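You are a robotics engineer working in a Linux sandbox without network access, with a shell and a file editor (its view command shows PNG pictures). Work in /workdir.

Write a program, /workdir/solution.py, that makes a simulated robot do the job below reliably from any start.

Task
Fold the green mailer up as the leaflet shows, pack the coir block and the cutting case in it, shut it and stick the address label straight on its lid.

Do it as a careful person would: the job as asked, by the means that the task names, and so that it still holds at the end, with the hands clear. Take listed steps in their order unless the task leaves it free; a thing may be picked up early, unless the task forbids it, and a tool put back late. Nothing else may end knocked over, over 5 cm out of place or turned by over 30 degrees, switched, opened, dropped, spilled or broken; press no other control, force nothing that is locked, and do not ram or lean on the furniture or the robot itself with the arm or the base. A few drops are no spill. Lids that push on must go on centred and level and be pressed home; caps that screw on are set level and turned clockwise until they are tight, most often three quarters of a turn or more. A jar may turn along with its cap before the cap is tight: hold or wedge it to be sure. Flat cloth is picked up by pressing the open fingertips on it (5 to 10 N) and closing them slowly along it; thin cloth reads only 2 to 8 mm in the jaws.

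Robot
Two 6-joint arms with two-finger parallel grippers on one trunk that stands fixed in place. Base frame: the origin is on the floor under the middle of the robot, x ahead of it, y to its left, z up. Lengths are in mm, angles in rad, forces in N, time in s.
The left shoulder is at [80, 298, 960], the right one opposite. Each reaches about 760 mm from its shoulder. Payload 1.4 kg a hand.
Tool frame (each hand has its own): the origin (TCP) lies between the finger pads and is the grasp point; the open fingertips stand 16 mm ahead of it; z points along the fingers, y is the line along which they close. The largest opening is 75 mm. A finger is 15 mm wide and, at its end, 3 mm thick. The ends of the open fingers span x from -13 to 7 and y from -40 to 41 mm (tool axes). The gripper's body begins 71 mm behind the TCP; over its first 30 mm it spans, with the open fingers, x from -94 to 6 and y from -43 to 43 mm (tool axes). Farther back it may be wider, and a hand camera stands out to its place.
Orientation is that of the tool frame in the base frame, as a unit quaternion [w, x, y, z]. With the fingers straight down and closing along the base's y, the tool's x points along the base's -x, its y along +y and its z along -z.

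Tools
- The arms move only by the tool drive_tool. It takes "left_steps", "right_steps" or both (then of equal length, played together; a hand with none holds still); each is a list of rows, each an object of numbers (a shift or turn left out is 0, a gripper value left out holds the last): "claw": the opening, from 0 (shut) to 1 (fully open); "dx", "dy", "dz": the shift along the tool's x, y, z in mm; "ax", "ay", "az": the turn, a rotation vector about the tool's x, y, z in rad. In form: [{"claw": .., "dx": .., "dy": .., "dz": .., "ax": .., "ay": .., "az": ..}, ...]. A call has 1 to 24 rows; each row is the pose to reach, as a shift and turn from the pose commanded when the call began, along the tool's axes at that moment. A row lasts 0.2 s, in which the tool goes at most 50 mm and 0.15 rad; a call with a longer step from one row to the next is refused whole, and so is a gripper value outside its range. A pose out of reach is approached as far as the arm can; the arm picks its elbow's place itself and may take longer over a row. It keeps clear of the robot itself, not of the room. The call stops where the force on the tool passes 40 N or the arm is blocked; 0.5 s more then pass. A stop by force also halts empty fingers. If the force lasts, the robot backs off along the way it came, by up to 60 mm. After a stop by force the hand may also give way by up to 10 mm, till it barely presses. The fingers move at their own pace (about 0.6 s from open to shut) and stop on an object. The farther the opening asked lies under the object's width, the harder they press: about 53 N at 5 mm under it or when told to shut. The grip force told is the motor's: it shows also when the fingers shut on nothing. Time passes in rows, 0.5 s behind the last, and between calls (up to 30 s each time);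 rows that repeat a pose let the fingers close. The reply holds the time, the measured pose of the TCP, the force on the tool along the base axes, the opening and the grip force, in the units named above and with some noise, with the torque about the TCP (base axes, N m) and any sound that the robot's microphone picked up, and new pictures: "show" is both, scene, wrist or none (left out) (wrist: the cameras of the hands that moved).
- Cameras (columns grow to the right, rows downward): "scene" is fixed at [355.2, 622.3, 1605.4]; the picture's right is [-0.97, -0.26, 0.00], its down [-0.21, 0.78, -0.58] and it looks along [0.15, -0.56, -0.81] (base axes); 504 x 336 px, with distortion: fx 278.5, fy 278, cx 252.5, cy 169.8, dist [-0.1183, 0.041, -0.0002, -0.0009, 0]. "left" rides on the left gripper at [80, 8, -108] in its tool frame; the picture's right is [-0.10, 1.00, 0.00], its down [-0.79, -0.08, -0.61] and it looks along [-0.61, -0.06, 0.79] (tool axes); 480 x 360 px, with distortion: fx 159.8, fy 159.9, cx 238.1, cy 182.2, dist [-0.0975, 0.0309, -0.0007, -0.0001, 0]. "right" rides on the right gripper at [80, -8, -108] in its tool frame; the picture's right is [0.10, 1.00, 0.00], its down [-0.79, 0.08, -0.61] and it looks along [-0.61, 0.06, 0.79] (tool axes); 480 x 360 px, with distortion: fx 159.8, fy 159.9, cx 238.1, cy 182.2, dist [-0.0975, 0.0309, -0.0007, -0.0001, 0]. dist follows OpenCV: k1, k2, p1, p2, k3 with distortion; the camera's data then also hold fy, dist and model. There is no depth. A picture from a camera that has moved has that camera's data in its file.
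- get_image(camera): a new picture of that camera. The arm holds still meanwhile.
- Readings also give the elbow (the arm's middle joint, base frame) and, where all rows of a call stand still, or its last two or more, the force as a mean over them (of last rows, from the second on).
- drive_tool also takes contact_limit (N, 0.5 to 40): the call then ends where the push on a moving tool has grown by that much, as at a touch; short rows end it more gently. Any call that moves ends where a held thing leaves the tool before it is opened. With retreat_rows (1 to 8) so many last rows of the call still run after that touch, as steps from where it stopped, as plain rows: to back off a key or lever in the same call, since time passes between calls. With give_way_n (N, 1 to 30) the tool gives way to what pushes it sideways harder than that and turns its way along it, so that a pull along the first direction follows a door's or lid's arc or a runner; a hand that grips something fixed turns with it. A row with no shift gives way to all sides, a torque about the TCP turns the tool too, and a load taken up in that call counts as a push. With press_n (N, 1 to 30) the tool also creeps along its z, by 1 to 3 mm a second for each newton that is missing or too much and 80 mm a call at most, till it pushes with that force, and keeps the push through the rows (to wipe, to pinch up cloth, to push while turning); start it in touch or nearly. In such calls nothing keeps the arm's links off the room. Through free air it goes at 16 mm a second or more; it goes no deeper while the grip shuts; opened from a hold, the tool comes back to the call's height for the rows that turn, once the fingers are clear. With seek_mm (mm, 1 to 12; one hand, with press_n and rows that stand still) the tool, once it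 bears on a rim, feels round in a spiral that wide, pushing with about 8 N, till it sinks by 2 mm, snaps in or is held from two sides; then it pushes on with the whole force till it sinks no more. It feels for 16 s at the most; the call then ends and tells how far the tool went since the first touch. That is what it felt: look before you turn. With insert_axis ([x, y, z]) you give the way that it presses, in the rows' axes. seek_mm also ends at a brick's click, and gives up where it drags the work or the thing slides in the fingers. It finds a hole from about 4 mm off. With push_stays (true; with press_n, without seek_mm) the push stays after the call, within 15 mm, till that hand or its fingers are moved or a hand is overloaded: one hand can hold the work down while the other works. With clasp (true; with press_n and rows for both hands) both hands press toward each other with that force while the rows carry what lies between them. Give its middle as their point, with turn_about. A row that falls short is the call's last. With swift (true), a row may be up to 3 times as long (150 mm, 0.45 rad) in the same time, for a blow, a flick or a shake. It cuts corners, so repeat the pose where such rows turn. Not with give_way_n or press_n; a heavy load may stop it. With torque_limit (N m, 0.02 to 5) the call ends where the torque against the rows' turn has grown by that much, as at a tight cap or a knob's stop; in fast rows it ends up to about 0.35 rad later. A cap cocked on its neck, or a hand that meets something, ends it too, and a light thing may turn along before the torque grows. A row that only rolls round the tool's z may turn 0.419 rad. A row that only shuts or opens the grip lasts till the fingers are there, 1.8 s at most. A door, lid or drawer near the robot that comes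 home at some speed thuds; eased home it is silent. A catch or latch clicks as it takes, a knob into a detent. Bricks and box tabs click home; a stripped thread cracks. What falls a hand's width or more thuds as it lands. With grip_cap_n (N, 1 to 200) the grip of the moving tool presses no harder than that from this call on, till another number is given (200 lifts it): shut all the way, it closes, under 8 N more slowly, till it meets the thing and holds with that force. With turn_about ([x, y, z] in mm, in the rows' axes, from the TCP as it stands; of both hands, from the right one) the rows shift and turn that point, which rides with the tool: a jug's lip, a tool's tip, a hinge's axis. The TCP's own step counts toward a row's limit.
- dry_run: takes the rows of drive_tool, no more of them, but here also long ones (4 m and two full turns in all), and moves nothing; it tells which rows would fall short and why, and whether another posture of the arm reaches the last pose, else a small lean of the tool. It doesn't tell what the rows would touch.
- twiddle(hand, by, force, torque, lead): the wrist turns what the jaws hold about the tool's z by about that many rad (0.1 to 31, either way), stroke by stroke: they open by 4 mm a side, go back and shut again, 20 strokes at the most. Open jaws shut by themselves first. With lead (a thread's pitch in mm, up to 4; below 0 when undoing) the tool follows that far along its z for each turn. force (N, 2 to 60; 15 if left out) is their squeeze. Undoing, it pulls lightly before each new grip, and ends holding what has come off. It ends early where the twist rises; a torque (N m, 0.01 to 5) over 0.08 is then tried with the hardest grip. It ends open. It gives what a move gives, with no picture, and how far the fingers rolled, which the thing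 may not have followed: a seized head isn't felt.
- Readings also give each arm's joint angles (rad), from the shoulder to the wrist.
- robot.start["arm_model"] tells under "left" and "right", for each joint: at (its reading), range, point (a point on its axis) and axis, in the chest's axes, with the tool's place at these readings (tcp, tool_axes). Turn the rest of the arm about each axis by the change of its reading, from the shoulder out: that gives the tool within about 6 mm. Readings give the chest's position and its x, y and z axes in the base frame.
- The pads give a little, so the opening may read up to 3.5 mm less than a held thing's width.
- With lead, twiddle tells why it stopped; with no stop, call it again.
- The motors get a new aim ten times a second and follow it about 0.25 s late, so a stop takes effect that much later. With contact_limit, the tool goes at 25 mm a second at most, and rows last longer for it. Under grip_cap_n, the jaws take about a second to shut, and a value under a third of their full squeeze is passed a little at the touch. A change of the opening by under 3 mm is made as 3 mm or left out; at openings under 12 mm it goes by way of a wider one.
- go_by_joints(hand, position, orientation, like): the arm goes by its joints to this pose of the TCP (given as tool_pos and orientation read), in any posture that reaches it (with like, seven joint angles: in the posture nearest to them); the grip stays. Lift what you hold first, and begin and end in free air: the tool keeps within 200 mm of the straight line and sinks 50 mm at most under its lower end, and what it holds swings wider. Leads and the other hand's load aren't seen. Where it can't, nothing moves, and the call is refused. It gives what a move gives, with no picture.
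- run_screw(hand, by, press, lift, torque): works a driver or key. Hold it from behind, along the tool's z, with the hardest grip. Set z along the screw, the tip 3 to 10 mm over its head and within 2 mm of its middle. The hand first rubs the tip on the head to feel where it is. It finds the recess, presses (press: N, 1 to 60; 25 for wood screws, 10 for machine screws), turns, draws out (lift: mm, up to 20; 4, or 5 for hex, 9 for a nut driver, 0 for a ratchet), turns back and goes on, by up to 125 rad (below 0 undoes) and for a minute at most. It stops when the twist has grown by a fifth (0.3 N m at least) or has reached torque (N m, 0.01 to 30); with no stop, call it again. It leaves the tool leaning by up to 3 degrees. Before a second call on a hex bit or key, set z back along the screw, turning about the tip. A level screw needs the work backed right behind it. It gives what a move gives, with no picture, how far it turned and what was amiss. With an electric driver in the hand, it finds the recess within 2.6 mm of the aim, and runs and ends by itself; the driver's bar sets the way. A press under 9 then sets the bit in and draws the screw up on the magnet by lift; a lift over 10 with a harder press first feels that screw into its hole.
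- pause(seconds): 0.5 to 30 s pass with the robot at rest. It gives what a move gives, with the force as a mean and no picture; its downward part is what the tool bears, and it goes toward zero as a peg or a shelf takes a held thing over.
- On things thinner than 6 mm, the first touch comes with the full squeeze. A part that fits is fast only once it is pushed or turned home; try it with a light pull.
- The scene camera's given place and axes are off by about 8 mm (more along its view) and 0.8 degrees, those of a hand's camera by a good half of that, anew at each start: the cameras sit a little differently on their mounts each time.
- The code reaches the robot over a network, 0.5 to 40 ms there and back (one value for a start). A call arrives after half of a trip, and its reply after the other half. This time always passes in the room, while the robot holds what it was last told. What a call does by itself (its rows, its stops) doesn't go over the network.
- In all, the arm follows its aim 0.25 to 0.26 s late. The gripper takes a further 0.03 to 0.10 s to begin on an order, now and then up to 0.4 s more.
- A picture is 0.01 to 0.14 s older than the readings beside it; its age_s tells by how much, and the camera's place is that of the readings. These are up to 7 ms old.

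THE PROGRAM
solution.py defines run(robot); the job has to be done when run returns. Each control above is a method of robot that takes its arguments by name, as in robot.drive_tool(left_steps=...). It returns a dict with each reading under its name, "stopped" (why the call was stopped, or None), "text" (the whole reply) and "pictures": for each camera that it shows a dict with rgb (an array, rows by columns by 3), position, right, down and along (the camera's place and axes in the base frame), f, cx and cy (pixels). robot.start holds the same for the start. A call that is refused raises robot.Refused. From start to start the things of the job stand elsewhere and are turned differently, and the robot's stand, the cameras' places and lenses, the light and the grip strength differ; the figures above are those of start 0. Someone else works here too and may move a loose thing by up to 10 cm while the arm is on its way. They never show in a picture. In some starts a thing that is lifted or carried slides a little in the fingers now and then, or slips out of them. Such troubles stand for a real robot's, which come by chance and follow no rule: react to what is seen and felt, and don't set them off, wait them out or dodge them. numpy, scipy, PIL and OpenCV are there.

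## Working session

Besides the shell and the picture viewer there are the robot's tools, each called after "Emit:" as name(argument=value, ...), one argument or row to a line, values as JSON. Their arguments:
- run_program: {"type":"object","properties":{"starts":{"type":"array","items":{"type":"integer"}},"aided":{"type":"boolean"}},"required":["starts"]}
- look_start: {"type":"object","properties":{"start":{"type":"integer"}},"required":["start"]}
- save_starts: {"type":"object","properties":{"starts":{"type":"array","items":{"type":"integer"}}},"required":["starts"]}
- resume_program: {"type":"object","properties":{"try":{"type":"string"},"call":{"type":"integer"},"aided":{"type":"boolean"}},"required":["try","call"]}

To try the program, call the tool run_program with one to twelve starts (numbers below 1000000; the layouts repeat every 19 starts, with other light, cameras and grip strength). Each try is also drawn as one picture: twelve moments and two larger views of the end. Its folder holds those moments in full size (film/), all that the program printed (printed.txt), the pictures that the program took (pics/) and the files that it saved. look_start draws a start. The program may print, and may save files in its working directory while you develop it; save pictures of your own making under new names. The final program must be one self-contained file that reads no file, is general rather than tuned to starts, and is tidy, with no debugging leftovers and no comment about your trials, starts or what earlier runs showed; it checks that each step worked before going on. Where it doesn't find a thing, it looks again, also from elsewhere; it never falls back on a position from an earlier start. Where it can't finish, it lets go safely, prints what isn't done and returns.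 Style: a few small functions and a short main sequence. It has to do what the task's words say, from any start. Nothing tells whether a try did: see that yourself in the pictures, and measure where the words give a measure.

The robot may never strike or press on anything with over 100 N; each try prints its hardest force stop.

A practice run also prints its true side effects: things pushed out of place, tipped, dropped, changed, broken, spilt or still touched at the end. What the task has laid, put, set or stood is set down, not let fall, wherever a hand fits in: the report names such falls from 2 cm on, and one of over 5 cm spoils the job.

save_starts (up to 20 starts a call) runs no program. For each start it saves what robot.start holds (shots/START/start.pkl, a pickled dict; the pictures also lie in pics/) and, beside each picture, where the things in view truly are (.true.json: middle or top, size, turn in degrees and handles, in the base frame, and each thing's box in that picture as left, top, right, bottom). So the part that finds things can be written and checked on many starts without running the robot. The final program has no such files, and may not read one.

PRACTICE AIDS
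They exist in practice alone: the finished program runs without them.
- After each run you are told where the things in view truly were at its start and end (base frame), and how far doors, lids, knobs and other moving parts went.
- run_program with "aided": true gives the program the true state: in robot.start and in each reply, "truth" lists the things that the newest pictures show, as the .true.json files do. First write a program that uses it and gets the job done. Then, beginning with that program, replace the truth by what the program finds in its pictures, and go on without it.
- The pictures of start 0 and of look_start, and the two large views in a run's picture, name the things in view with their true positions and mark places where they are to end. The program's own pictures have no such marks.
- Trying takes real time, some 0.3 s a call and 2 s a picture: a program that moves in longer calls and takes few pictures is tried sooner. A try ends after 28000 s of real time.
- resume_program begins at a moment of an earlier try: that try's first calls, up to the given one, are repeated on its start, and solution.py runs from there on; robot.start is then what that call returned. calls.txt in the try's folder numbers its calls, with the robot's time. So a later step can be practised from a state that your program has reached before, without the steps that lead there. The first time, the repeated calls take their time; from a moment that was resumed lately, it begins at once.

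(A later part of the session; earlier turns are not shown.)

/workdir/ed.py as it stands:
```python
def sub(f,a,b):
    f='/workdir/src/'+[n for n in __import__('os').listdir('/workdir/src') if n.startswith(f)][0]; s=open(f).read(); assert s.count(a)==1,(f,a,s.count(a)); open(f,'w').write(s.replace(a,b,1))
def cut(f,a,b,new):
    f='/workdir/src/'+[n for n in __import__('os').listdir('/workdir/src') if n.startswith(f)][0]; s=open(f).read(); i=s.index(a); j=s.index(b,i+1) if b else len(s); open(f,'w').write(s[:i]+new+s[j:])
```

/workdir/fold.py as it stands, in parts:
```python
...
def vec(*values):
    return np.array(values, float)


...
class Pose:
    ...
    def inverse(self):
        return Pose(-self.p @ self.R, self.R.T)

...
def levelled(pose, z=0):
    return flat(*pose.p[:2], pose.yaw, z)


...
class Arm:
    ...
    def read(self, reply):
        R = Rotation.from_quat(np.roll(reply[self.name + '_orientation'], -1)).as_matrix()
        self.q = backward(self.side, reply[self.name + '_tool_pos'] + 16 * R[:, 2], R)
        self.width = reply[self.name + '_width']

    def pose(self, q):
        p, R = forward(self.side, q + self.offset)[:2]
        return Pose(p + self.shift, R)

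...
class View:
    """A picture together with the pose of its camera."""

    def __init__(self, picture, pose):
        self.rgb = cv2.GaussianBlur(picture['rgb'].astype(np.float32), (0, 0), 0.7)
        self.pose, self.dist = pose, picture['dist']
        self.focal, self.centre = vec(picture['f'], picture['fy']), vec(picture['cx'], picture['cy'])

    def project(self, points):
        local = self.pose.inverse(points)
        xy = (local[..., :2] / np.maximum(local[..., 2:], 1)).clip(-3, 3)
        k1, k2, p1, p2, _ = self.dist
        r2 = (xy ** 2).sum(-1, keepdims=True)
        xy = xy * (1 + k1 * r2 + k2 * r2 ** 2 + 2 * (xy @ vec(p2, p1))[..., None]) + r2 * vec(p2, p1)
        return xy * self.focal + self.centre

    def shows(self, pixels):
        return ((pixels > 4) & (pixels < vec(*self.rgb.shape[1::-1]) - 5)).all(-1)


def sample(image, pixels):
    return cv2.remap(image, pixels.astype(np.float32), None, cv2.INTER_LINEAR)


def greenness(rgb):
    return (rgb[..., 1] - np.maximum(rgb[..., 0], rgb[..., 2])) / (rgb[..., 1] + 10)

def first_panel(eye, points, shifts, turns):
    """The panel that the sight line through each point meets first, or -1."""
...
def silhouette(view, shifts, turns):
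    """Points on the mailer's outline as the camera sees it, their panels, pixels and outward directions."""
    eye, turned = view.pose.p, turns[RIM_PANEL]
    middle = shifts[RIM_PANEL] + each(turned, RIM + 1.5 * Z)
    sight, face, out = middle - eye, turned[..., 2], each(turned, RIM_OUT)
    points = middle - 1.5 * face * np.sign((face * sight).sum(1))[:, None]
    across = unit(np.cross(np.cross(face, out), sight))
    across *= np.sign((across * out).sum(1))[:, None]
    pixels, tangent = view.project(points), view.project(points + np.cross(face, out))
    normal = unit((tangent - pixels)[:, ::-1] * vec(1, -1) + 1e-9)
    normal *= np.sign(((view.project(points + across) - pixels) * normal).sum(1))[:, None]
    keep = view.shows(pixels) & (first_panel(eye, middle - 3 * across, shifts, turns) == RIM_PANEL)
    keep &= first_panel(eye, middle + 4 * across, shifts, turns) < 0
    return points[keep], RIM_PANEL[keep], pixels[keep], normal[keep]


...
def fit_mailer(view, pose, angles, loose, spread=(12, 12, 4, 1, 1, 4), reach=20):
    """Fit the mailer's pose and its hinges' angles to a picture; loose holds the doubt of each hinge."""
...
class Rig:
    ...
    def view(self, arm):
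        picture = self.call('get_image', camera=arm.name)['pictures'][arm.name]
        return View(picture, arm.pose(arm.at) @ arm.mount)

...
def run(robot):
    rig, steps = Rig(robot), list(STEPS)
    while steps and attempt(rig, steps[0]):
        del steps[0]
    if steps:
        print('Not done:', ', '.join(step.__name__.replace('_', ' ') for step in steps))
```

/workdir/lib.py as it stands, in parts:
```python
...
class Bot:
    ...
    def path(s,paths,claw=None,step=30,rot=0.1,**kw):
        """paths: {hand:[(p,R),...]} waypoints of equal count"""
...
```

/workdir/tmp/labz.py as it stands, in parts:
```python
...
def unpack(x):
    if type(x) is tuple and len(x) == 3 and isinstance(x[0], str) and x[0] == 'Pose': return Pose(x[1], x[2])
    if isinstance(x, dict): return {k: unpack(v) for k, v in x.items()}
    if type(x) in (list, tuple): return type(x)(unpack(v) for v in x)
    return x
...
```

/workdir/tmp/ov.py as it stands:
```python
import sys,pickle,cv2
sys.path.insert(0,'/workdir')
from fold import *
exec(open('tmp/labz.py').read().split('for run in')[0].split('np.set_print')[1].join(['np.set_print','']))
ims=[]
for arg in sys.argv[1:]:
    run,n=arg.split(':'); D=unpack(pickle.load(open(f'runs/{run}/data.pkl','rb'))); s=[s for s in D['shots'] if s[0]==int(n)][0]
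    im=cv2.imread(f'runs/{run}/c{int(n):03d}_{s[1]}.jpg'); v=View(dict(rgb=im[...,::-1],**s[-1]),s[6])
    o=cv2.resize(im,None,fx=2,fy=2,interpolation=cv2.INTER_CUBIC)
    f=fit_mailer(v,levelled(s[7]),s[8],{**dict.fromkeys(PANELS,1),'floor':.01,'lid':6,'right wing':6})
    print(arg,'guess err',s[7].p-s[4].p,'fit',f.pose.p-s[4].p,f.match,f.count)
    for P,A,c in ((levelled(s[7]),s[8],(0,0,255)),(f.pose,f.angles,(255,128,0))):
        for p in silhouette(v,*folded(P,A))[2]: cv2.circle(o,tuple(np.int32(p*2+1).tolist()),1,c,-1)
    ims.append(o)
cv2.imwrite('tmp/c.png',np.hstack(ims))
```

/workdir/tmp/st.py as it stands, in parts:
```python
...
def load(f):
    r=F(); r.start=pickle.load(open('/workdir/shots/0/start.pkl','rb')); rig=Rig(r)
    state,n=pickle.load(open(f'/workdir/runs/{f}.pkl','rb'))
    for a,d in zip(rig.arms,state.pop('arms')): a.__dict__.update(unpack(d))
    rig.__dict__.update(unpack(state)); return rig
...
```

View /workdir/tmp/c.png

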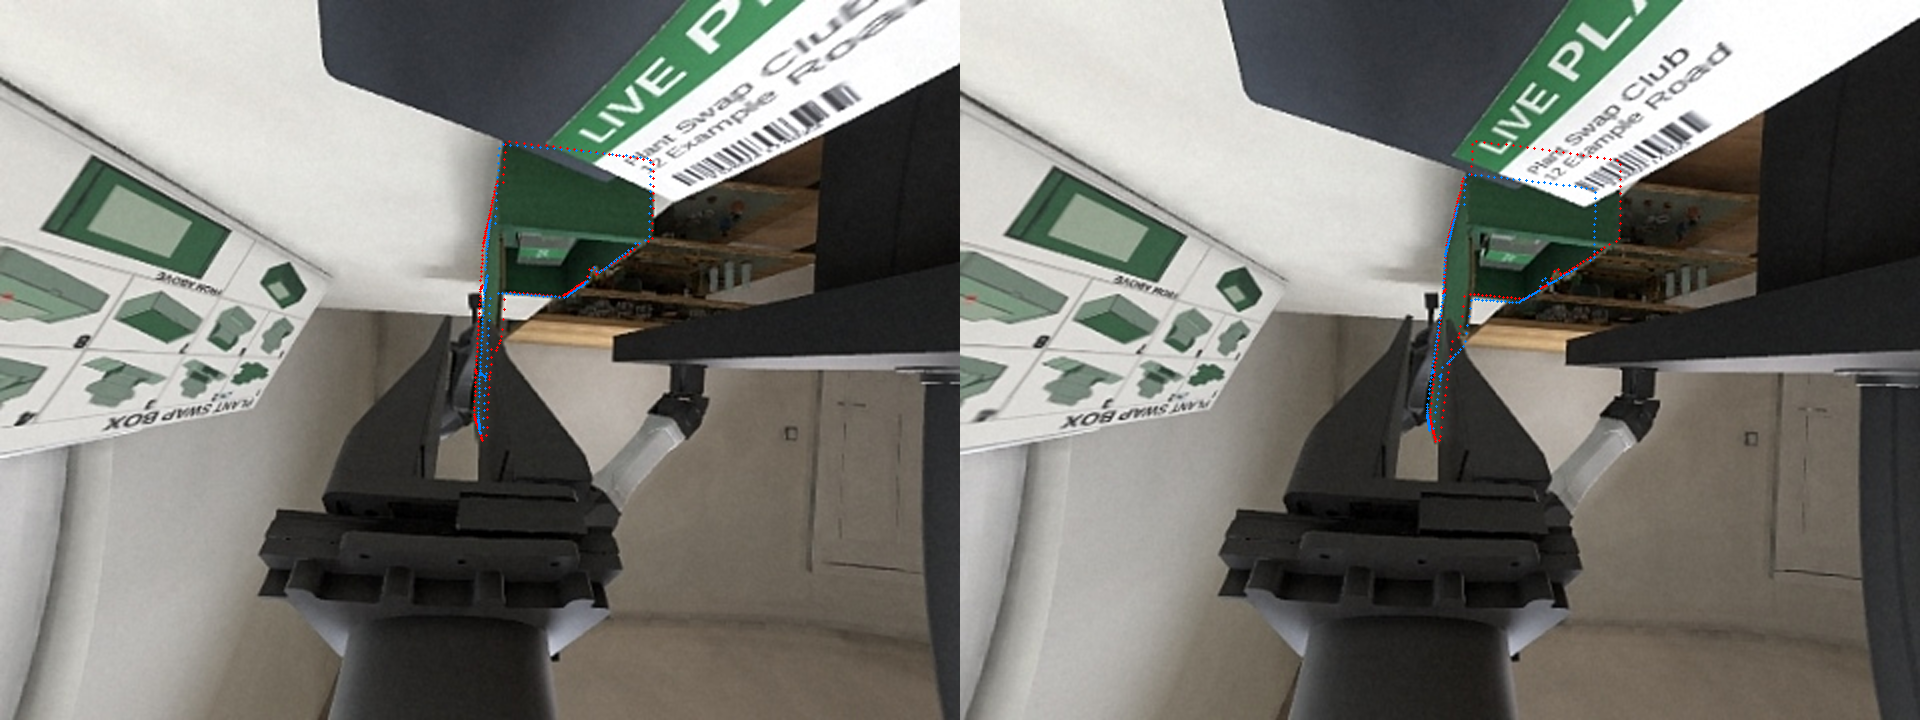

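```bash
cd /workdir; cat > tmp/e1.py <<'E'
from ed import *
sub('3','''    """A picture together with the pose of its camera."""

    def __init__(self, picture, pose):
        self.rgb = cv2.GaussianBlur(picture['rgb'].astype(np.float32), (0, 0), 0.7)
        self.pose, self.dist = pose, picture['dist']''','''    """A picture together with the pose of its camera and, if known, that of the label on its feeder."""

    def __init__(self, picture, pose, feeder=None):
        self.rgb = cv2.GaussianBlur(picture['rgb'].astype(np.float32), (0, 0), 0.7)
        self.pose, self.feeder, self.dist = pose, feeder, picture['dist']''')
sub('3','''        return ((pixels > 4) & (pixels < vec(*self.rgb.shape[1::-1]) - 5)).all(-1)
''','''        return ((pixels > 4) & (pixels < vec(*self.rgb.shape[1::-1]) - 5)).all(-1)

    def unscreened(self, points):
        """Whether the sight lines to some points pass clear of the feeder."""
        if self.feeder is None:
            return True
        lines = self.feeder.inverse(np.linspace(self.pose.p, points, 30))
        return (abs(lines - (36, 0, -35)) > (78, 67, 43)).any(-1).all(0)
''')
sub('3','''    keep &= first_panel(eye, middle + 4 * across, shifts, turns) < 0
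''','''    keep &= (first_panel(eye, middle + 4 * across, shifts, turns) < 0) & view.unscreened(points)
''')
sub('4',"return View(picture, arm.pose(arm.at) @ arm.mount)","return View(picture, arm.pose(arm.at) @ arm.mount, self.things.get('label'))")
E
PYTHONPATH=. python3 tmp/e1.py; ./b 'show=()' | tail -1; cat > tmp/lookev.py <<'E'
import sys,pickle,cv2,glob,os,collections
sys.path.insert(0,'/workdir')
from fold import *
from multiprocessing import Pool
exec(open('tmp/labz.py').read().split('for run in')[0].split('np.set_print')[1].join(['np.set_print','']))
def one(run):
    out=[]
    if not os.path.exists(f'{run}/data.pkl'): return out
    D=unpack(pickle.load(open(f'{run}/data.pkl','rb')))
    pk=[f for f in glob.glob(f'{run}/*.pkl') if any(k in f for k in ('fold_wings','shut_lid'))]
    if not pk: return out
    st=unpack(pickle.load(open(pk[0],'rb'))[0]); label=st['things']['label']
    log=open(f'{run}/log.txt').read()
    for s in D['shots']:
        if s[1]!='right' or f'\n{s[0]} LOOK' not in log or s[4] is None: continue
        w=log.split(f'\n{s[0]} LOOK ')[1].split()[0]
        if w not in ('fold_wing','press_wings_in','take_lid','tuck_flap','shut_lid','centre_case','fold_back','review','fold_ear','roll_side','raise_side'): continue
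        im=cv2.imread(f'{run}/c{s[0]:03d}_right.jpg'); r=[]
        for feeder in (None,label):
            v=View(dict(rgb=im[...,::-1],**s[-1]),s[6],feeder)
            doubts={k:(6 if abs(a)>3 or k=='lid' else 1) for k,a in s[8].items()}; doubts['floor']=.01; doubts['left wing']=1
            f=fit_mailer(v,levelled(s[7]),s[8],doubts)
            r+=[norm((f.pose.p-s[4].p)[:2]),f.match,f.count]
        out.append((w,run[5:],s[0],norm((s[7].p-s[4].p)[:2]),*r))
    return out
R=sum(Pool(3).map(one,sorted(glob.glob('runs/10[0-4]*'))),[])
for w in sorted({r[0] for r in R}):
    a=np.array([r[3:] for r in R if r[0]==w]); print(w,len(a),'guess/old/new mean',a[:,[0,1,4]].mean(0),'max',a[:,[0,1,4]].max(0),'match',a[:,2].mean().round(2),a[:,5].mean().round(2),'min count',a[:,3].min(),a[:,6].min())
for r in R:
    if r[4]>8 or r[7]>8 or r[8]<0.7: print(*r[:3],*np.round(r[3:],2).tolist())
E
python3 tmp/lookev.py
```

```text
centre_case 3 guess/old/new mean [11.8 12.9 12.9] max [17.3 15.3 15.3] match 0.79 0.79 min count 99.0 99.0
fold_back 20 guess/old/new mean [2.4 6.3 6.3] max [ 5.5 12.7 12.7] match 0.85 0.85 min count 106.0 106.0
fold_ear 40 guess/old/new mean [3.8 3.1 3.1] max [6.7 6.4 6.4] match 0.93 0.93 min count 62.0 62.0
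fold_wing 23 guess/old/new mean [4.1 4.1 2.9] max [ 8.9 33.8 10.4] match 0.81 0.85 min count 80.0 69.0
press_wings_in 5 guess/old/new mean [ 3.7 15.3 15.3] max [ 4.7 25.9 25.9] match 0.75 0.75 min count 60.0 60.0
raise_side 20 guess/old/new mean [7.7 2.5 2.5] max [13.7  4.1  4.1] match 0.9 0.9 min count 161.0 161.0
review 31 guess/old/new mean [11.8  5.3  5.3] max [71.  60.6 60.6] match 0.86 0.86 min count 13.0 13.0
roll_side 40 guess/old/new mean [2.7 3.3 3.3] max [4.8 5.9 5.9] match 0.92 0.92 min count 103.0 103.0
shut_lid 20 guess/old/new mean [5.4 4.2 4.2] max [12.9  7.3  7.3] match 0.87 0.87 min count 65.0 65.0
take_lid 21 guess/old/new mean [3.4 2.4 2.5] max [5.5 4.8 4.8] match 0.81 0.82 min count 87.0 75.0
tuck_flap 45 guess/old/new mean [8.5 4.6 4.6] max [18.2 17.8 17.8] match 0.83 0.83 min count 58.0 58.0
centre_case 100_start33 410 6.31 15.26 0.79 101.0 15.26 0.79 101.0
centre_case 100_start33 414 17.35 10.21 0.79 99.0 10.21 0.79 99.0
centre_case 100_start33 418 11.69 13.32 0.78 100.0 13.32 0.78 100.0
tuck_flap 100_start33 424 7.88 8.47 0.87 74.0 8.47 0.87 74.0
tuck_flap 102_start20 360 7.8 3.36 0.66 67.0 3.36 0.66 67.0
tuck_flap 102_start21 334 7.04 2.97 0.67 70.0 2.97 0.67 70.0
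fold_back 102_start24 140 0.73 9.45 0.85 127.0 9.45 0.85 127.0
press_wings_in 102_start26 364 1.05 2.68 0.59 74.0 2.68 0.59 74.0
tuck_flap 102_start26 375 17.52 17.85 0.84 76.0 17.85 0.84 76.0
fold_back 102_start27 131 0.99 9.63 0.83 128.0 9.63 0.83 128.0
take_lid 102_start27 318 3.97 2.49 0.73 98.0 2.46 0.66 87.0
press_wings_in 102_start28 382 4.67 25.34 0.66 63.0 25.34 0.66 63.0
press_wings_in 102_start28 400 4.75 25.86 0.62 60.0 25.86 0.62 60.0
press_wings_in 102_start28 418 4.5 21.75 0.93 110.0 21.75 0.93 110.0
fold_back 102_start31 186 4.52 12.18 0.8 119.0 12.18 0.8 119.0
fold_back 102_start33 192 2.37 10.53 0.69 113.0 10.53 0.69 113.0
tuck_flap 104_start21 360 11.33 2.14 0.57 67.0 2.14 0.57 67.0
fold_back 104_start25 137 1.43 12.69 0.68 106.0 12.69 0.68 106.0
take_lid 104_start28 290 3.69 3.49 0.65 145.0 3.49 0.65 145.0
fold_wing 104_start32 344 2.78 33.83 0.78 129.0 2.93 0.9 113.0
fold_wing 104_start32 367 7.01 7.16 0.67 107.0 10.35 0.79 107.0
review 104_start32 378 52.69 9.19 0.66 93.0 9.19 0.66 93.0
tuck_flap 104_start32 439 10.32 9.93 0.8 66.0 9.93 0.8 66.0
fold_back 104_start35 144 1.86 9.79 0.69 111.0 9.79 0.69 111.0
review 104_start35 355 70.96 60.64 0.09 13.0 60.64 0.09 13.0
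fold_back 104_start37 146 3.3 6.98 0.69 112.0 6.98 0.69 112.0
fold_back 104_start40 129 2.2 11.77 0.68 110.0 11.77 0.68 110.0
take_lid 104_start40 288 4.98 2.46 0.67 96.0 2.46 0.67 96.0
take_lid 104_start41 304 3.82 3.21 0.45 88.0 3.21 0.45 88.0
```

```bash
cd /workdir; python3 tmp/ov.py 102_start28:382 102_start26:375; ./lg 102_start28 '^37[0-9] ' '^39[0-9] ' 30 | cut -c1-200;  ./lg 102_start26 '^36[0-9] ' '^39[0-9] ' 30 | cut -c1-200
```

```text
102_start28:382 guess err [3.1 3.5 0. ] fit [11.6 22.5 11.2] 0.6847826086956522 63
102_start26:375 guess err [17.4  2.4  0. ] fit [14.2  3.3  7.7] 0.7553191489361702 71
374 LOOK review l 0.86/133 [502 133  -2] 44.9 tilt [ 0.9 -0.4] err [4.5 3. ] 0.3 lid:27/27 flap:119/22 Lwing:103/103 Rwing:93/90
   options 0.74/113 0.67/85 0.73/106 0.72/104 0.73/111
375 LOOK review l 0.74/113 [501 133  -2] 44.8 tilt [ 0.9 -0.4] err [4.1 3. ] 0.2 lid:27/27 flap:119/22 Lwing:103/103 Rwing:93/90
379 LOOK press_wings_in l 0.96/111 [500 134   1] 44.7 tilt [ 0.  -0.4] err [3.1 3.6] 0.1 lid:27/27 flap:122/22 Lwing:103/103 Rwing:93/90
   searched 0.66 61 -> 0.86 109
382 LOOK press_wings_in r 0.86/109 [510 152  12] 47.6 tilt [ 0.2 -1.3] err [13.2 21.2] 3.0 lid:17/? flap:120/? Lwing:103/103 Rwing:93/90
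TROUBLE the right arm cannot reach [613.  64. 864.] shut_lid:1787 tuck_flap:1754 take_left_wing:1665 press_wings_in:1653 move:668 solve:246
383 withdraw l [ -2 139 115] d [-4  0 -4] 
384 withdraw r [ -20 -143  117] d [ -8   5 -23] 
385 withdraw l [-10 205 137] d [1 1 2] 
386 withdraw l [-10 205 187] d [1 0 1] 
387 withdraw r [ -58 -189  153] d [-12   5 -35] 
388 withdraw r [ -58 -189  203] d [ 1 -2 15] 
   options 0.90/126 0.91/127 0.91/127 0.91/128 0.90/85
393 LOOK review l 0.91/128 [501 134  -2] 44.2 tilt [ 0.5 -0.5] err [4.1 3.6] -0.4 lid:24/27 flap:120/22 Lwing:103/103 Rwing:93/?
362 LOOK press_wings_in l 0.92/122 [471   1   0] -0.2 tilt [-0.1 -0. ] err [-1.1 -0.4] -0.8 lid:38/37 flap:72/73 Lwing:103/103 Rwing:93/93
364 LOOK press_wings_in r 0.76/102 [476   3  -4] -1.5 tilt [-0.3 -0.9] err [3.5 0.7] -2.1 lid:37/? flap:76/? Lwing:103/103 Rwing:93/93
365 !! stopped in row 18 (right hand): the held thing left the tool
366 press_wings_in l [22 52 97] d [ 9 10  2] w 6.7 
366 press_wings_in r [ 18 -52  97] d [ 11 -12   3] w 16.5 
367 let_go r [  -7 -108  132] d [-3  0 -2] 
370 pinch l [22 52 97] d [-1 -6  3] w 6.2 
371 tuck_flap l [ 50  52 108] d [3 1 0] w 6.2 
   spot tuck_flap<shut_lid [485. -10.] -6 edge 385
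372 carry l [ 63  36 108] d [ 0 -1 -1] w 6.2 
373 tuck_flap l [17 52 93] d [-4 -2 -2] w 6.2 
375 LOOK tuck_flap r 0.89/78 [485 -13   0] -4.1 tilt [0.1 0. ] err [17.2 -0.7] 0.3 lid:44/63 flap:59/51 Lwing:172/172 Rwing:93/93
376 tuck_flap r [-46   0 166] d [-2  1 -2] 
377 press_flap l [17 52 93] d [ 1  1 -1] w 6.2 
377 press_flap r [-60   0 146] d [-27 -16 -27] |  coir[ 10 -14  20] cutt[ 31 -11  33] Lwing:172 flap:51 lid:58 Rwing:93 @[479 -13] -2.9 tilt 12
378 press_flap l [17 52 93] d [-3 -2 -1] w 6.2 
378 press_flap r [-62   0 128] d [-12 -15 -22] |  coir[ 11 -14  18] cutt[ 31 -11  32] Lwing:172 flap:55 lid:56 Rwing:93 @[479 -13] -3.4 tilt 9
379 press_flap l [18 52 95] d [-9 -7  2] w 6.2 
379 press_flap r [-53   0 116] d [-10 -19 -26] |  coir[  9 -14  11] cutt[ 26 -11  28] Lwing:172 flap:84 lid:42 Rwing:93 @[480 -18] -3.4
380 press_flap l [20 52 96] d [-12  -8   3] w 6.2 
380 press_flap r [-29   0 100] d [ -8 -24 -22] |  coir[  9 -14  11] cutt[ 26 -11  28] Lwing:172 flap:112 lid:38 Rwing:93 @[480 -19] 0.0
381 press_flap l [11 52 85] d [-18 -11   3] w 6.2 
381 press_flap r [-37   0  78] d [ -2 -25 -18] |  coir[  9 -13  16] cutt[ 25 -10  33] Lwing:172 flap:122 lid:54 Rwing:93 @[476 -23] 0.0 tilt 3
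382 press_flap l [ 7 52 77] d [-21 -13   2] w 6.2 
382 press_flap r [-42   0  70] d [  4 -22 -11] |  coir[  9 -13  16] cutt[25 -9 33] Lwing:172 flap:128 lid:65 Rwing:93 @[475 -24] 0.6 tilt 2
383 tuck_flap l [ 7 52 77] d [-12  -8  -1] w 6.2 
383 tuck_flap r [-59   0  78] d [-1 -4  0] 
384 tuck_flap r [ -3   0 107] d [ 0 -2  0] 
   options 0.75/62 0.62/48 0.68/50
385 LOOK tuck_flap r 0.75/62 [482 -22   2] 2.8 tilt [ 0.4 -0.3] err [-0.9 -2. ] 0.6 lid:69/66 flap:103/105 Lwing:172/172 Rwing:93/93
```

View /workdir/tmp/c.png

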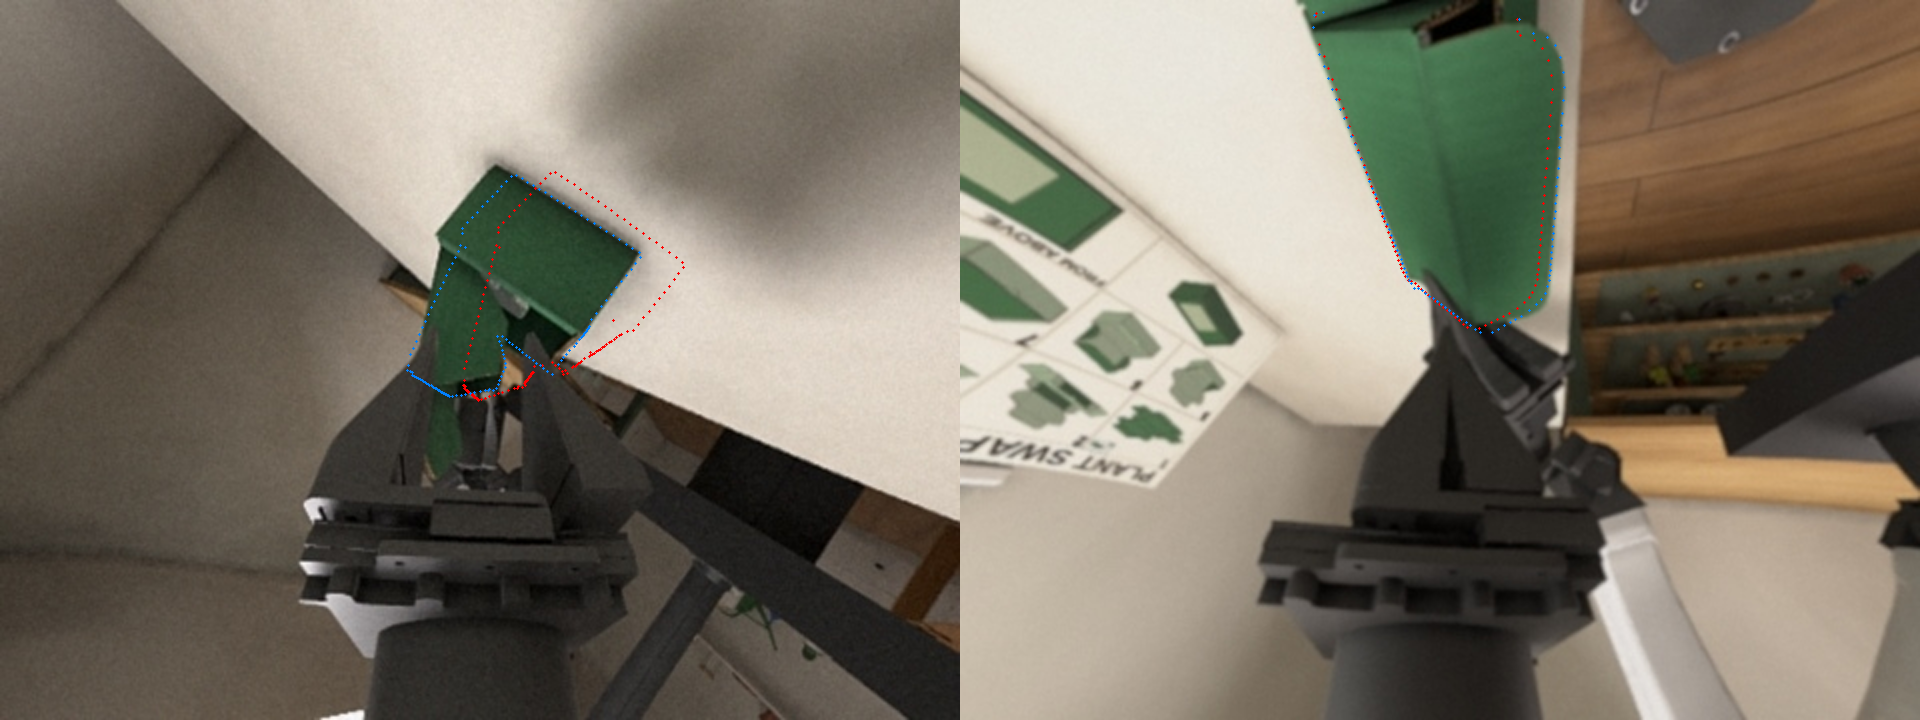

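```bash
cd /workdir; for r in runs/10[0-4]*/ runs/09[5-9]*/; do grep -E "LOOK shut_lid| shut_lid r \[" $r/log.txt | sed -E 's/.*(shut_lid r \[.*\] d \[.*\]).*/\1/; s/.*LOOK shut_lid r ([^ ]+).*(lid:[^ ]+).*(flap:[^ ]+).*/\1 \2 \3/' | tr '\n' ' ' | sed "s|^|$(basename $r) |"; echo; done | grep . | cut -c1-250
```

```text
100_start33 shut_lid r [-18   0  65] d [ -7  -2 -11] 0.90/95 lid:84/91 flap:103/88 
102_start20 shut_lid r [-18   0  65] d [-6 -1 -5] 0.83/79 lid:82/91 flap:103/88 
102_start21 shut_lid r [-18   0  65] d [-7 -2 -8] 0.88/95 lid:84/91 flap:103/88 
102_start24 shut_lid r [-18   0  65] d [ -9  -4 -11] 0.82/74 lid:88/91 flap:90/88 
102_start25 shut_lid r [-18   0  65] d [-8 -2 -7] 0.84/90 lid:87/91 flap:90/88 
102_start26 shut_lid r [-18   0  65] d [-4  0 -7] 0.88/81 lid:81/91 flap:103/88 
102_start27 shut_lid r [-18   0  65] d [-5  1 -7] 0.85/74 lid:88/91 flap:90/88 
102_start29 shut_lid r [-18   0  65] d [-2 -1 -8] 0.89/80 lid:88/91 flap:90/88 
102_start31 shut_lid r [-18   0  65] d [-8 -2 -8] 0.90/79 lid:84/91 flap:90/88 
102_start33 shut_lid r [-18   0  65] d [-5  0 -7] 0.88/92 lid:84/91 flap:103/88 
104_start21 shut_lid r [-18   0  65] d [-10  -1  -8] 0.85/86 lid:85/91 flap:90/88 
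104_start25 shut_lid r [-18   0  65] d [ -8  -3 -10] 0.83/91 lid:85/91 flap:90/88 
104_start28 shut_lid r [-18   0  65] d [-9 -1 -7] 0.85/99 lid:83/91 flap:90/88 
104_start32 shut_lid r [-18   0  65] d [-1 -4  4] 0.88/80 lid:70/69 flap:102/104 
104_start35 shut_lid r [-18   0  65] d [-2  1 -6] 0.84/87 lid:84/91 flap:103/88 
104_start37 shut_lid r [-18   0  65] d [-4  1 -7] 0.84/95 lid:89/91 flap:90/88 
104_start40 shut_lid r [-18   0  65] d [ -7  -2 -10] 0.77/110 lid:85/91 flap:90/88 
104_start41 shut_lid r [-18   0  65] d [-2 -1 -8] 0.86/83 lid:82/91 flap:103/88 
104_start43 shut_lid r [-18   0  65] d [-7  0 -8] 0.85/85 lid:85/91 flap:90/88 
104_start45 shut_lid r [-18   0  65] d [ -7  -3 -11] 0.84/114 lid:88/91 flap:90/88 
095_start13 shut_lid r [-9  0 95] d [ 2  0 -2] shut_lid r [-18   0  65] d [-5  0 -5] 0.91/84 lid:84/91 flap:90/88 
098_start20 shut_lid r [-9  0 95] d [ 0  0 -4] shut_lid r [-18   0  65] d [-3  0 -6] 0.89/86 lid:90/91 flap:90/88 
098_start22 shut_lid r [-9  0 95] d [ 2  1 -2] shut_lid r [-18   0  65] d [-4  0 -6] 0.84/80 lid:82/91 flap:103/88 
098_start23 shut_lid r [-9  0 95] d [ 0  3 -1] shut_lid r [-18   0  65] d [-7  0 -5] 0.88/77 lid:84/91 flap:90/88 
098_start25 shut_lid r [-9  0 95] d [ 1 -1 -3] shut_lid r [-18   0  65] d [-4 -1 10] 0.95/98 lid:48/46 flap:75/75 
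098_start28 shut_lid r [-9  0 95] d [ 0 -1 -2] shut_lid r [-18   0  65] d [-4 -1 -1] 0.76/59 lid:47/53 flap:50/5 shut_lid r [-9  0 95] d [-34   8   7] shut_lid r [-18   0  65] d [-15  -3  -6] 0.86/77 lid:86/32 flap:90/-48 
098_start30 shut_lid r [-9  0 95] d [-3 -3 -5] shut_lid r [-18   0  65] d [-5 -2 -9] 0.78/71 lid:82/91 flap:103/88 
098_start33 shut_lid r [-9  0 95] d [-2  0 -4] shut_lid r [-18   0  65] d [-1  0  9] 0.91/100 lid:76/76 flap:97/101 
098_start34 shut_lid r [-9  0 95] d [-3  1 -4] shut_lid r [-18   0  65] d [-5  2 -8] 0.84/80 lid:89/91 flap:90/88 
098_start36 shut_lid r [-9  0 95] d [ 1  0 -4] shut_lid r [-18   0  65] d [-7  2 -7] 0.89/80 lid:84/91 flap:90/88 
```

```bash
cd /workdir; grep -h -E "TROUBLE|!!" runs/104*/log.txt | cut -c1-150 | sed -E 's/^[0-9]+ //; s/row [0-9]+/row N/g; s/short by.*//' | sort | uniq -c | sort -rn | head -30; ./lg 104_start41 'stick_label r' zzz 12 | cut -c1-200; grep -h -B3 -A1 "40 N" runs/104_start37/log.txt runs/104_start45/log.txt | cut -c1-420
```

```text
     18 !! heard: click
      7 !! right hand out of reach, approached as far as the arm can: row N (row N: the arm would meet the other arm; 
      4 TROUBLE the label was not seen over the lid stick_label:1957 lay_label:1921 label_offset:2166 label_offset:1906
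      3 TROUBLE the right wing did not stay in fold_wings:1692
      2 TROUBLE the label could not be made out stick_label:1955 take_label:1888
      2 TROUBLE the coir block could not be made out clear_table:1039 park:1016 hover:969
      2 TROUBLE a pose was out of reach smooth_label:1969 lift_off:1061 go:673 move:670 play:652
      2 !! the right forearm leant on something, up to 4 N
      2 !! left hand out of reach, approached as far as the arm can: row N (row N: the arm would meet the other arm; 
      1 TROUBLE the flap did not bend shut_lid:1785 tuck_flap:1761 bend_flap:1743
      1 TROUBLE stopped in row N (right hand): the force on the tool passed its limit at 40 N (the readings are from after the stop); th stick_label:1955 take
      1 TROUBLE stopped in row N (left hand): the held thing left the tool; the commanded pose is now the measured one clear_table:1039 park:1018 bring:993 se
      1 TROUBLE stopped in row N (left hand): the arm was blocked; the commanded pose is now the measured one shut_lid:1785 tuck_flap:1761 bend_flap:1744 pres
      1 !! the right forearm leant on something, up to 9 N
      1 !! the right forearm leant on something, up to 7 N
      1 !! the right forearm leant on something, up to 19 N
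      1 !! the left forearm leant on something, up to 13 N
      1 !! stopped in row N (right hand): the force on the tool passed its limit at 40 N (the readings are from after the stop); the commanded pose is now
      1 !! stopped in row N (right hand): the arm was blocked; the commanded pose is now the measured one left_tool_pos [469.9, 198.4, 927.2] left_contact
      1 !! stopped in row N (right hand): the arm was blocked; the commanded pose is now the measured one left_tool_pos [469.3, 198.3, 927.0] left_contact
      1 !! stopped in row N (left hand): the held thing left the tool; the commanded pose is now the measured one left_tool_pos [474.9, 384.0, 786.6] left_
      1 !! stopped in row N (left hand): the arm was blocked; the commanded pose is now the measured one left_tool_pos [521.9, 36.9, 821.6] left_contact_f
      1 !! stopped in row N (left hand): the arm was blocked; the commanded pose is now the measured one left_tool_pos [520.1, 36.8, 823.7] left_contact_f
      1 !! heard: click stopped in row N (right hand): the force on the tool passed its limit at 40 N (the readings are from after the stop); the commande
      1 !! heard: click stopped in row N (left hand): the force on the tool passed its limit at 40 N (the readings are from after the stop); the commanded
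382 stick_label r [-22  34  65] d [0 2 2] 
383 stick_label l [ 22 -10 106] d [3 2 5] 
384 stick_label l [ 22 -10  57] d [-7  3  1] 
385 leave_label r [-22  34  67] d [0 0 3] 
386 leave_label r [-35  41  72] d [-1  0 -1] 
387 leave_label r [-45  48  76] d [-1  1 -3] 
388 !! right hand out of reach, approached as far as the arm can: row 6 (row 6: the arm would meet the other arm; short by 7.0 mm and 0.0 rad)
===== smooth_label call 388 1225s
389 !! left hand out of reach, approached as far as the arm can: row 1 (row 1: the arm would meet the other arm; short by 10.0 mm and 0.017 rad)
TROUBLE a pose was out of reach smooth_label:1969 lift_off:1061 go:673 move:670 play:652
390 release l [17 -7 60] d [4 1 3] 
391 !! the right forearm leant on something, up to 9 N
202 lock_side r [ 26 -92  11] d [ 3 -1 17] w 8.7 
203 lock_side r [ 26 -92  11] d [ 2 -1 16] w 8.7 
204 lock_side r [ 26 -92  11] d [ 2 -1 15] w 8.7 
205 !! heard: click stopped in row 3 (right hand): the force on the tool passed its limit at 40 N (the readings are from after the stop); the commanded pose is now the measured one left_tool_pos [368.7, 260.8, 927.1] left_contact_force [0.2, -0.3, -0.1] left_joint angles [-0.213, -0.087, 0.0, 2.283, 0.548, 0.686, -1.091] right_tool_pos [418.4, 107.1, 756.0] right_contact_force [-0.3, 0.5, -0.4] right_joint angles [0.
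206 lock_side r [ 20 -92  25] d [-5 -4 -7] 
--
238 lock_side l [26 92 11] d [-2  1 10] w 8.8 
239 lock_side l [26 92 11] d [-3  0  9] w 8.8 
240 lock_side l [26 92 11] d [-4  1  8] w 8.8 
241 !! heard: click stopped in row 3 (left hand): the force on the tool passed its limit at 40 N (the readings are from after the stop); the commanded pose is now the measured one left_tool_pos [495.8, 173.1, 759.3] left_contact_force [-0.2, -0.7, 0.1] left_joint angles [0.307, 0.641, 0.0, 2.155, -0.429, 1.66, 0.082] right_tool_pos [427.1, 7.0, 772.3] right_contact_force [0.4, -0.6, 0.3] right_joint angles [0.794, 0.
242 lock_side l [20 92 25] d [-5  2 -5] 
```

```bash
cd /workdir; ./lg 104_start43 '===== clear_table' '===== crease' 60 | grep -v -E 'withdraw|release' | cut -c1-200;./lg 104_start21 '===== clear_table' '===== crease' 60 | grep -v -E 'withdraw|release' | cut -c1-200; cat src/5_calibrate.py | head -60; grep -n "def rest" -A14 src/*.py; grep -n "def lift_off" -A8 src/*.py
```

```text
===== clear_table call 52 136s
54 THING coir block [631. 350.] -136 0.41 err [-3.6  7.6] 7.7
56 THING coir block [638. 350.] 37 0.57 err [3.4 7.6] 0.8
58 THING cutting case [537. 352.] 97 0.66 err [0.4 5. ] 1.3
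60 THING cutting case [538. 354.] 94 0.66 err [1.4 6.6] -1.9
73 THING coir block [641. 353.] 37 0.47 err [ 6.4 11. ] 0.8
75 THING coir block [628. 354.] -133 0.38 err [-6.8 11.8] 11.4
77 THING coir block [639. 348.] 37 0.56 err [4.  6.4] 1.1
79 THING coir block [642. 352.] 37 0.47 err [6.6 9.8] 0.6
81 THING coir block [631. 351.] -136 0.4 err [-4.4  9.4] 8.2
83 THING coir block [638. 350.] 37 0.58 err [3.4 7.6] 0.8
85 THING coir block [642. 352.] 37 0.46 err [ 6.8 10.2] 0.8
87 THING coir block [631. 351.] 42 0.39 err [-3.6  9. ] 6.1
89 THING coir block [638. 351.] 36 0.58 err [3.  8.6] 0.3
91 THING coir block [642. 352.] 36 0.47 err [ 6.6 10. ] 0.3
93 THING coir block [631. 351.] -136 0.39 err [-4.  9.] 7.7
95 THING coir block [640. 348.] 37 0.57 err [5. 6.] 1.1
TROUBLE the coir block could not be made out clear_table:1039 park:1016 hover:969
105 THING coir block [639. 349.] -143 0.57 err [3.6 7.4] 0.8
107 THING cutting case [491. 466.] 92 0.07 err [ 21.4 -32.4] 2.1
109 THING cutting case [468. 503.] 91 0.63 err [-2.   5.4] 0.9
111 THING coir block [641. 351.] 37 0.48 err [6.2 9.4] 0.8
113 THING coir block [638. 349.] 37 0.57 err [3.4 6.6] 1.1
115 THING coir block [641. 352.] 37 0.47 err [ 6.  10.2] 0.6
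117 THING coir block [638. 349.] 37 0.57 err [3.4 6.6] 1.1
119 THING coir block [641. 352.] -143 0.49 err [ 6.4 10.2] 0.6
121 THING coir block [640. 347.] 37 0.56 err [4.6 5.4] 1.1
123 THING coir block [641. 352.] 37 0.49 err [ 6. 10.] 0.6
125 THING coir block [638. 349.] 37 0.58 err [3.4 7. ] 0.8
TROUBLE the coir block could not be made out clear_table:1039 park:1016 hover:969
135 THING coir block [571. 311.] -142 0.35 err [-64.2 -31.2] 2.4
137 THING coir block [641. 349.] -143 0.58 err [5.6 6.6] 1.0
139 THING cutting case [470. 503.] 91 0.61 err [0. 5.] 1.3
141 THING coir block [641. 352.] -143 0.48 err [ 6.2 10. ] 1.0
143 THING coir block [572. 311.] 38 0.35 err [-62.6 -31.4] 2.2
145 THING coir block [638. 348.] -144 0.59 err [3. 6.] 0.5
147 THING coir block [641. 352.] 36 0.46 err [6.  9.6] 0.5
149 THING coir block [572. 310.] 38 0.36 err [-62.8 -31.6] 2.4
151 THING coir block [639. 349.] 37 0.59 err [3.6 6.6] 0.6
153 THING coir block [641. 352.] 37 0.5 err [5.6 9.6] 0.6
===== crease_walls call 164 383s
===== clear_table call 51 118s
53 THING coir block [474. 390.] -163 0.8 err [1.  6.6] 0.2
55 THING cutting case [346. 356.] -177 0.68 err [2. 6.] 0.6
57 THING coir block [474. 389.] -162 0.86 err [1.  5.6] 0.7
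63 !! stopped in row 1 (left hand): the held thing left the tool
TROUBLE stopped in row 1 (left hand): the held thing left the tool
75 THING coir block [545. 412.] -162 0.47 err [70.  27.6] 1.4
77 THING cutting case [520. 311.] 9 0.19 err [175.6 -38.6] 6.9
79 THING cutting case [343. 354.] -177 0.57 err [-1.   4.4] 0.8
81 THING coir block [477. 391.] -163 0.76 err [1.6 6.6] 0.1
83 THING coir block [476. 390.] -163 0.87 err [0.6 6. ] 0.1
96 THING cutting case [344. 354.] -178 0.76 err [0.4 4.4] -0.2
===== crease_walls call 107 243s
# ---------------------------------------------------------------- calibration

def rest(rig, arm, gap=0):
    """Take a hand up and out to its own side."""
    rig.travel(arm, Way((330, 400 * arm.side, 230), aim(-10, 0, -25 * arm.side), gap), ROOM)


def viewpoints(rig, arm, count=9):
    """Widely different postures from which the hand's camera sees the blank."""
    sight = unit(rig.random.normal(0, 0.6, (3000, 3)) * vec(1, 1, 0) - Z)
    cameras = tool(sight, rig.random.normal(size=sight.shape)) @ turn(X, -12)
    eyes = arm.frame(30 * X) - sight * rig.random.uniform(230, 340, (len(sight), 1))
    q = arm.joints(eyes + cameras @ arm.mount.inverse.p, cameras @ arm.mount.inverse.R)
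    q = q[arm.reaches(q, 10)]
    q = q[clearance(arm.spheres(q), cKDTree(rig.obstacles(arm))).min(1) > 55]
    chosen = [arm.wanted]
    while len(chosen) <= count:
        chosen.append(q[norm(q[:, None] - chosen, axis=2).min(1).argmax()])
    for i in range(1, count):
        chosen[i:] = sorted(chosen[i:], key=lambda q: sweep(q - chosen[i - 1]))
    return chosen[1:]


def survey(rig, arm):
    """Joint readings, each with a picture whose camera's pose is found relative to the blank."""
    shots = []
    for q in viewpoints(rig, arm):
        rig.travel_to_joints(arm, q, 0)
        view = rig.view(arm)
        seen = search_mailer(view, arm.frame, {}, {}, 64, 15)
        if seen.match > 0.7 and seen.count > 100:
            view.pose = seen.pose.inverse @ view.pose
            shots.append((arm.at, view))
    rest(rig, arm)
    return shots


def solve_calibration(rig, shots):
    """Fit each arm's joint offsets and camera mount, and the blank's pose; return the typical misfit."""
    guess = rig.left.frame
    doubt = np.r_[[0.02] * 3, [0.06] * 3, 5, 5, 7, [0.4] * 3, 4, 4, 6]

    def misfits(x):
        rig.put_mailer(flat(*x[30:]))
        errors = []
        for arm, own, taken in zip(rig.arms, x[:30].reshape(2, 15) * doubt, shots):
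            arm.offset, arm.mount = own[:6], arm.given_mount @ Pose(own[6:9], turn(own[9:12]))
            middle = vec(450, 150 * arm.side, 800)           # amid the work, the fingertips are read nearly right
            arm.shift = own[12:] + middle - forward(arm.side, backward(arm.side, middle, aim()) + arm.offset)[0]
            for q, view in taken:
                error = arm.frame.inverse @ arm.pose(q) @ arm.mount @ view.pose.inverse
                errors += [error.p, turn_of(error.R) / 0.25]
        return np.concatenate(errors + [x[:30]])

    fit = least_squares(misfits, np.r_[np.zeros(30), guess.p[:2], guess.yaw], loss='soft_l1', f_scale=1.5, max_nfev=30)
    return np.percentile(abs(misfits(fit.x)[:-30]), 90)


def measure_table(rig, views):
    """Find the table's front edge and, if that is within reach, its left end."""
src/5_calibrate.py:3:def rest(rig, arm, gap=0):
src/5_calibrate.py-4-    """Take a hand up and out to its own side."""
src/5_calibrate.py-5-    rig.travel(arm, Way((330, 400 * arm.side, 230), aim(-10, 0, -25 * arm.side), gap), ROOM)
src/5_calibrate.py-6-
src/5_calibrate.py-7-
src/5_calibrate.py-8-def viewpoints(rig, arm, count=9):
src/5_calibrate.py-9-    """Widely different postures from which the hand's camera sees the blank."""
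src/5_calibrate.py-10-    sight = unit(rig.random.normal(0, 0.6, (3000, 3)) * vec(1, 1, 0) - Z)
src/5_calibrate.py-11-    cameras = tool(sight, rig.random.normal(size=sight.shape)) @ turn(X, -12)
src/5_calibrate.py-12-    eyes = arm.frame(30 * X) - sight * rig.random.uniform(230, 340, (len(sight), 1))
src/5_calibrate.py-13-    q = arm.joints(eyes + cameras @ arm.mount.inverse.p, cameras @ arm.mount.inverse.R)
src/5_calibrate.py-14-    q = q[arm.reaches(q, 10)]
src/5_calibrate.py-15-    q = q[clearance(arm.spheres(q), cKDTree(rig.obstacles(arm))).min(1) > 55]
src/5_calibrate.py-16-    chosen = [arm.wanted]
src/5_calibrate.py-17-    while len(chosen) <= count:
src/7_walls.py:19:def lift_off(rig, arm, height=40):
src/7_walls.py-20-    rig.go(arm, Way(), Way(arm.here().p + height * Z))
src/7_walls.py-21-    arm.holds = None
src/7_walls.py-22-
src/7_walls.py-23-
src/7_walls.py-24-def pinch(rig, arm, part, thickness=2.3):
src/7_walls.py-25-    rig.go(arm, Way(gap=0), Way(), grip_cap_n=200)
src/7_walls.py-26-    if abs(arm.width - thickness) > 1 + thickness / 5:
src/7_walls.py-27-        raise Trouble(f'the {part} is not in the {arm.name} hand')
```

```bash
cd /workdir; grep -B3 -A1 "leant on" runs/10[2-4]*/log.txt | cut -c1-170 | sed 's|runs/||; s|/log.txt||'; python3 - <<'E'
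import cv2,numpy as np
ims=[cv2.imread(f'runs/104_start43/c{n:03d}_left.jpg') for n in (54,73,77)]
cv2.imwrite('tmp/c.png',cv2.resize(np.hstack(ims),None,fx=1.25,fy=1.25))
E
```

```text
104_start40-133 LOOK take_flap l 0.95/135 [455  60  -2] 70.1 tilt [-0.2 -0.2] err [0.4 6.2] 0.5 front:86/86 back:15/14 Lfear:-13/-13 Rfear:-16/-13
104_start40-135 take_flap l [226  50  47] d [-3  1 -2] 
104_start40-136 pinch l [226  50  47] d [-2  0 -1] w 2.0 
104_start40:137 !! the right forearm leant on something, up to 4 N
104_start40-137 fold_back l [ 33  50 181] d [10 -2  3] w 2.0 
--
104_start41-152 take_flap l [225  50  49] d [-2  1  1] 
104_start41-153 pinch l [225  50  49] d [ 1 -2  2] w 2.2 
104_start41-154 fold_back l [ 33  50 181] d [11 -4  5] w 2.2 
104_start41:155 !! the right forearm leant on something, up to 4 N
104_start41-155 lift_off r [  8 -50  23] d [ -7   3 -11] 
--
104_start41-389 !! left hand out of reach, approached as far as the arm can: row 1 (row 1: the arm would meet the other arm; short by 10.0 mm and 0.017 rad)
104_start41-TROUBLE a pose was out of reach smooth_label:1969 lift_off:1061 go:673 move:670 play:652
104_start41-390 release l [17 -7 60] d [4 1 3] 
104_start41:391 !! the right forearm leant on something, up to 9 N
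104_start41-391 release r [-56  54  91] d [-3 -4  1] 
104_start41:392 !! the right forearm leant on something, up to 7 N
104_start41-392 withdraw l [ 16  25 122] d [ -7   8 -34] 
104_start41-393 withdraw l [ 16  25 172] d [  1   2 -26] 
104_start41:394 !! right hand out of reach, approached as far as the arm can: row 4 (row 4: the arm would meet the other arm; short by 6.0 mm and 0.0 rad) th
104_start41:395 !! right hand out of reach, approached as far as the arm can: row 1 (row 1: the arm would meet the other arm; short by 30.0 mm and 0.017 rad)
104_start41:396 !! the right forearm leant on something, up to 19 N
104_start41:397 !! the left forearm leant on something, up to 13 N
104_start41-402 lift_off l [-176  491  258] d [-1  1 -1] 
```

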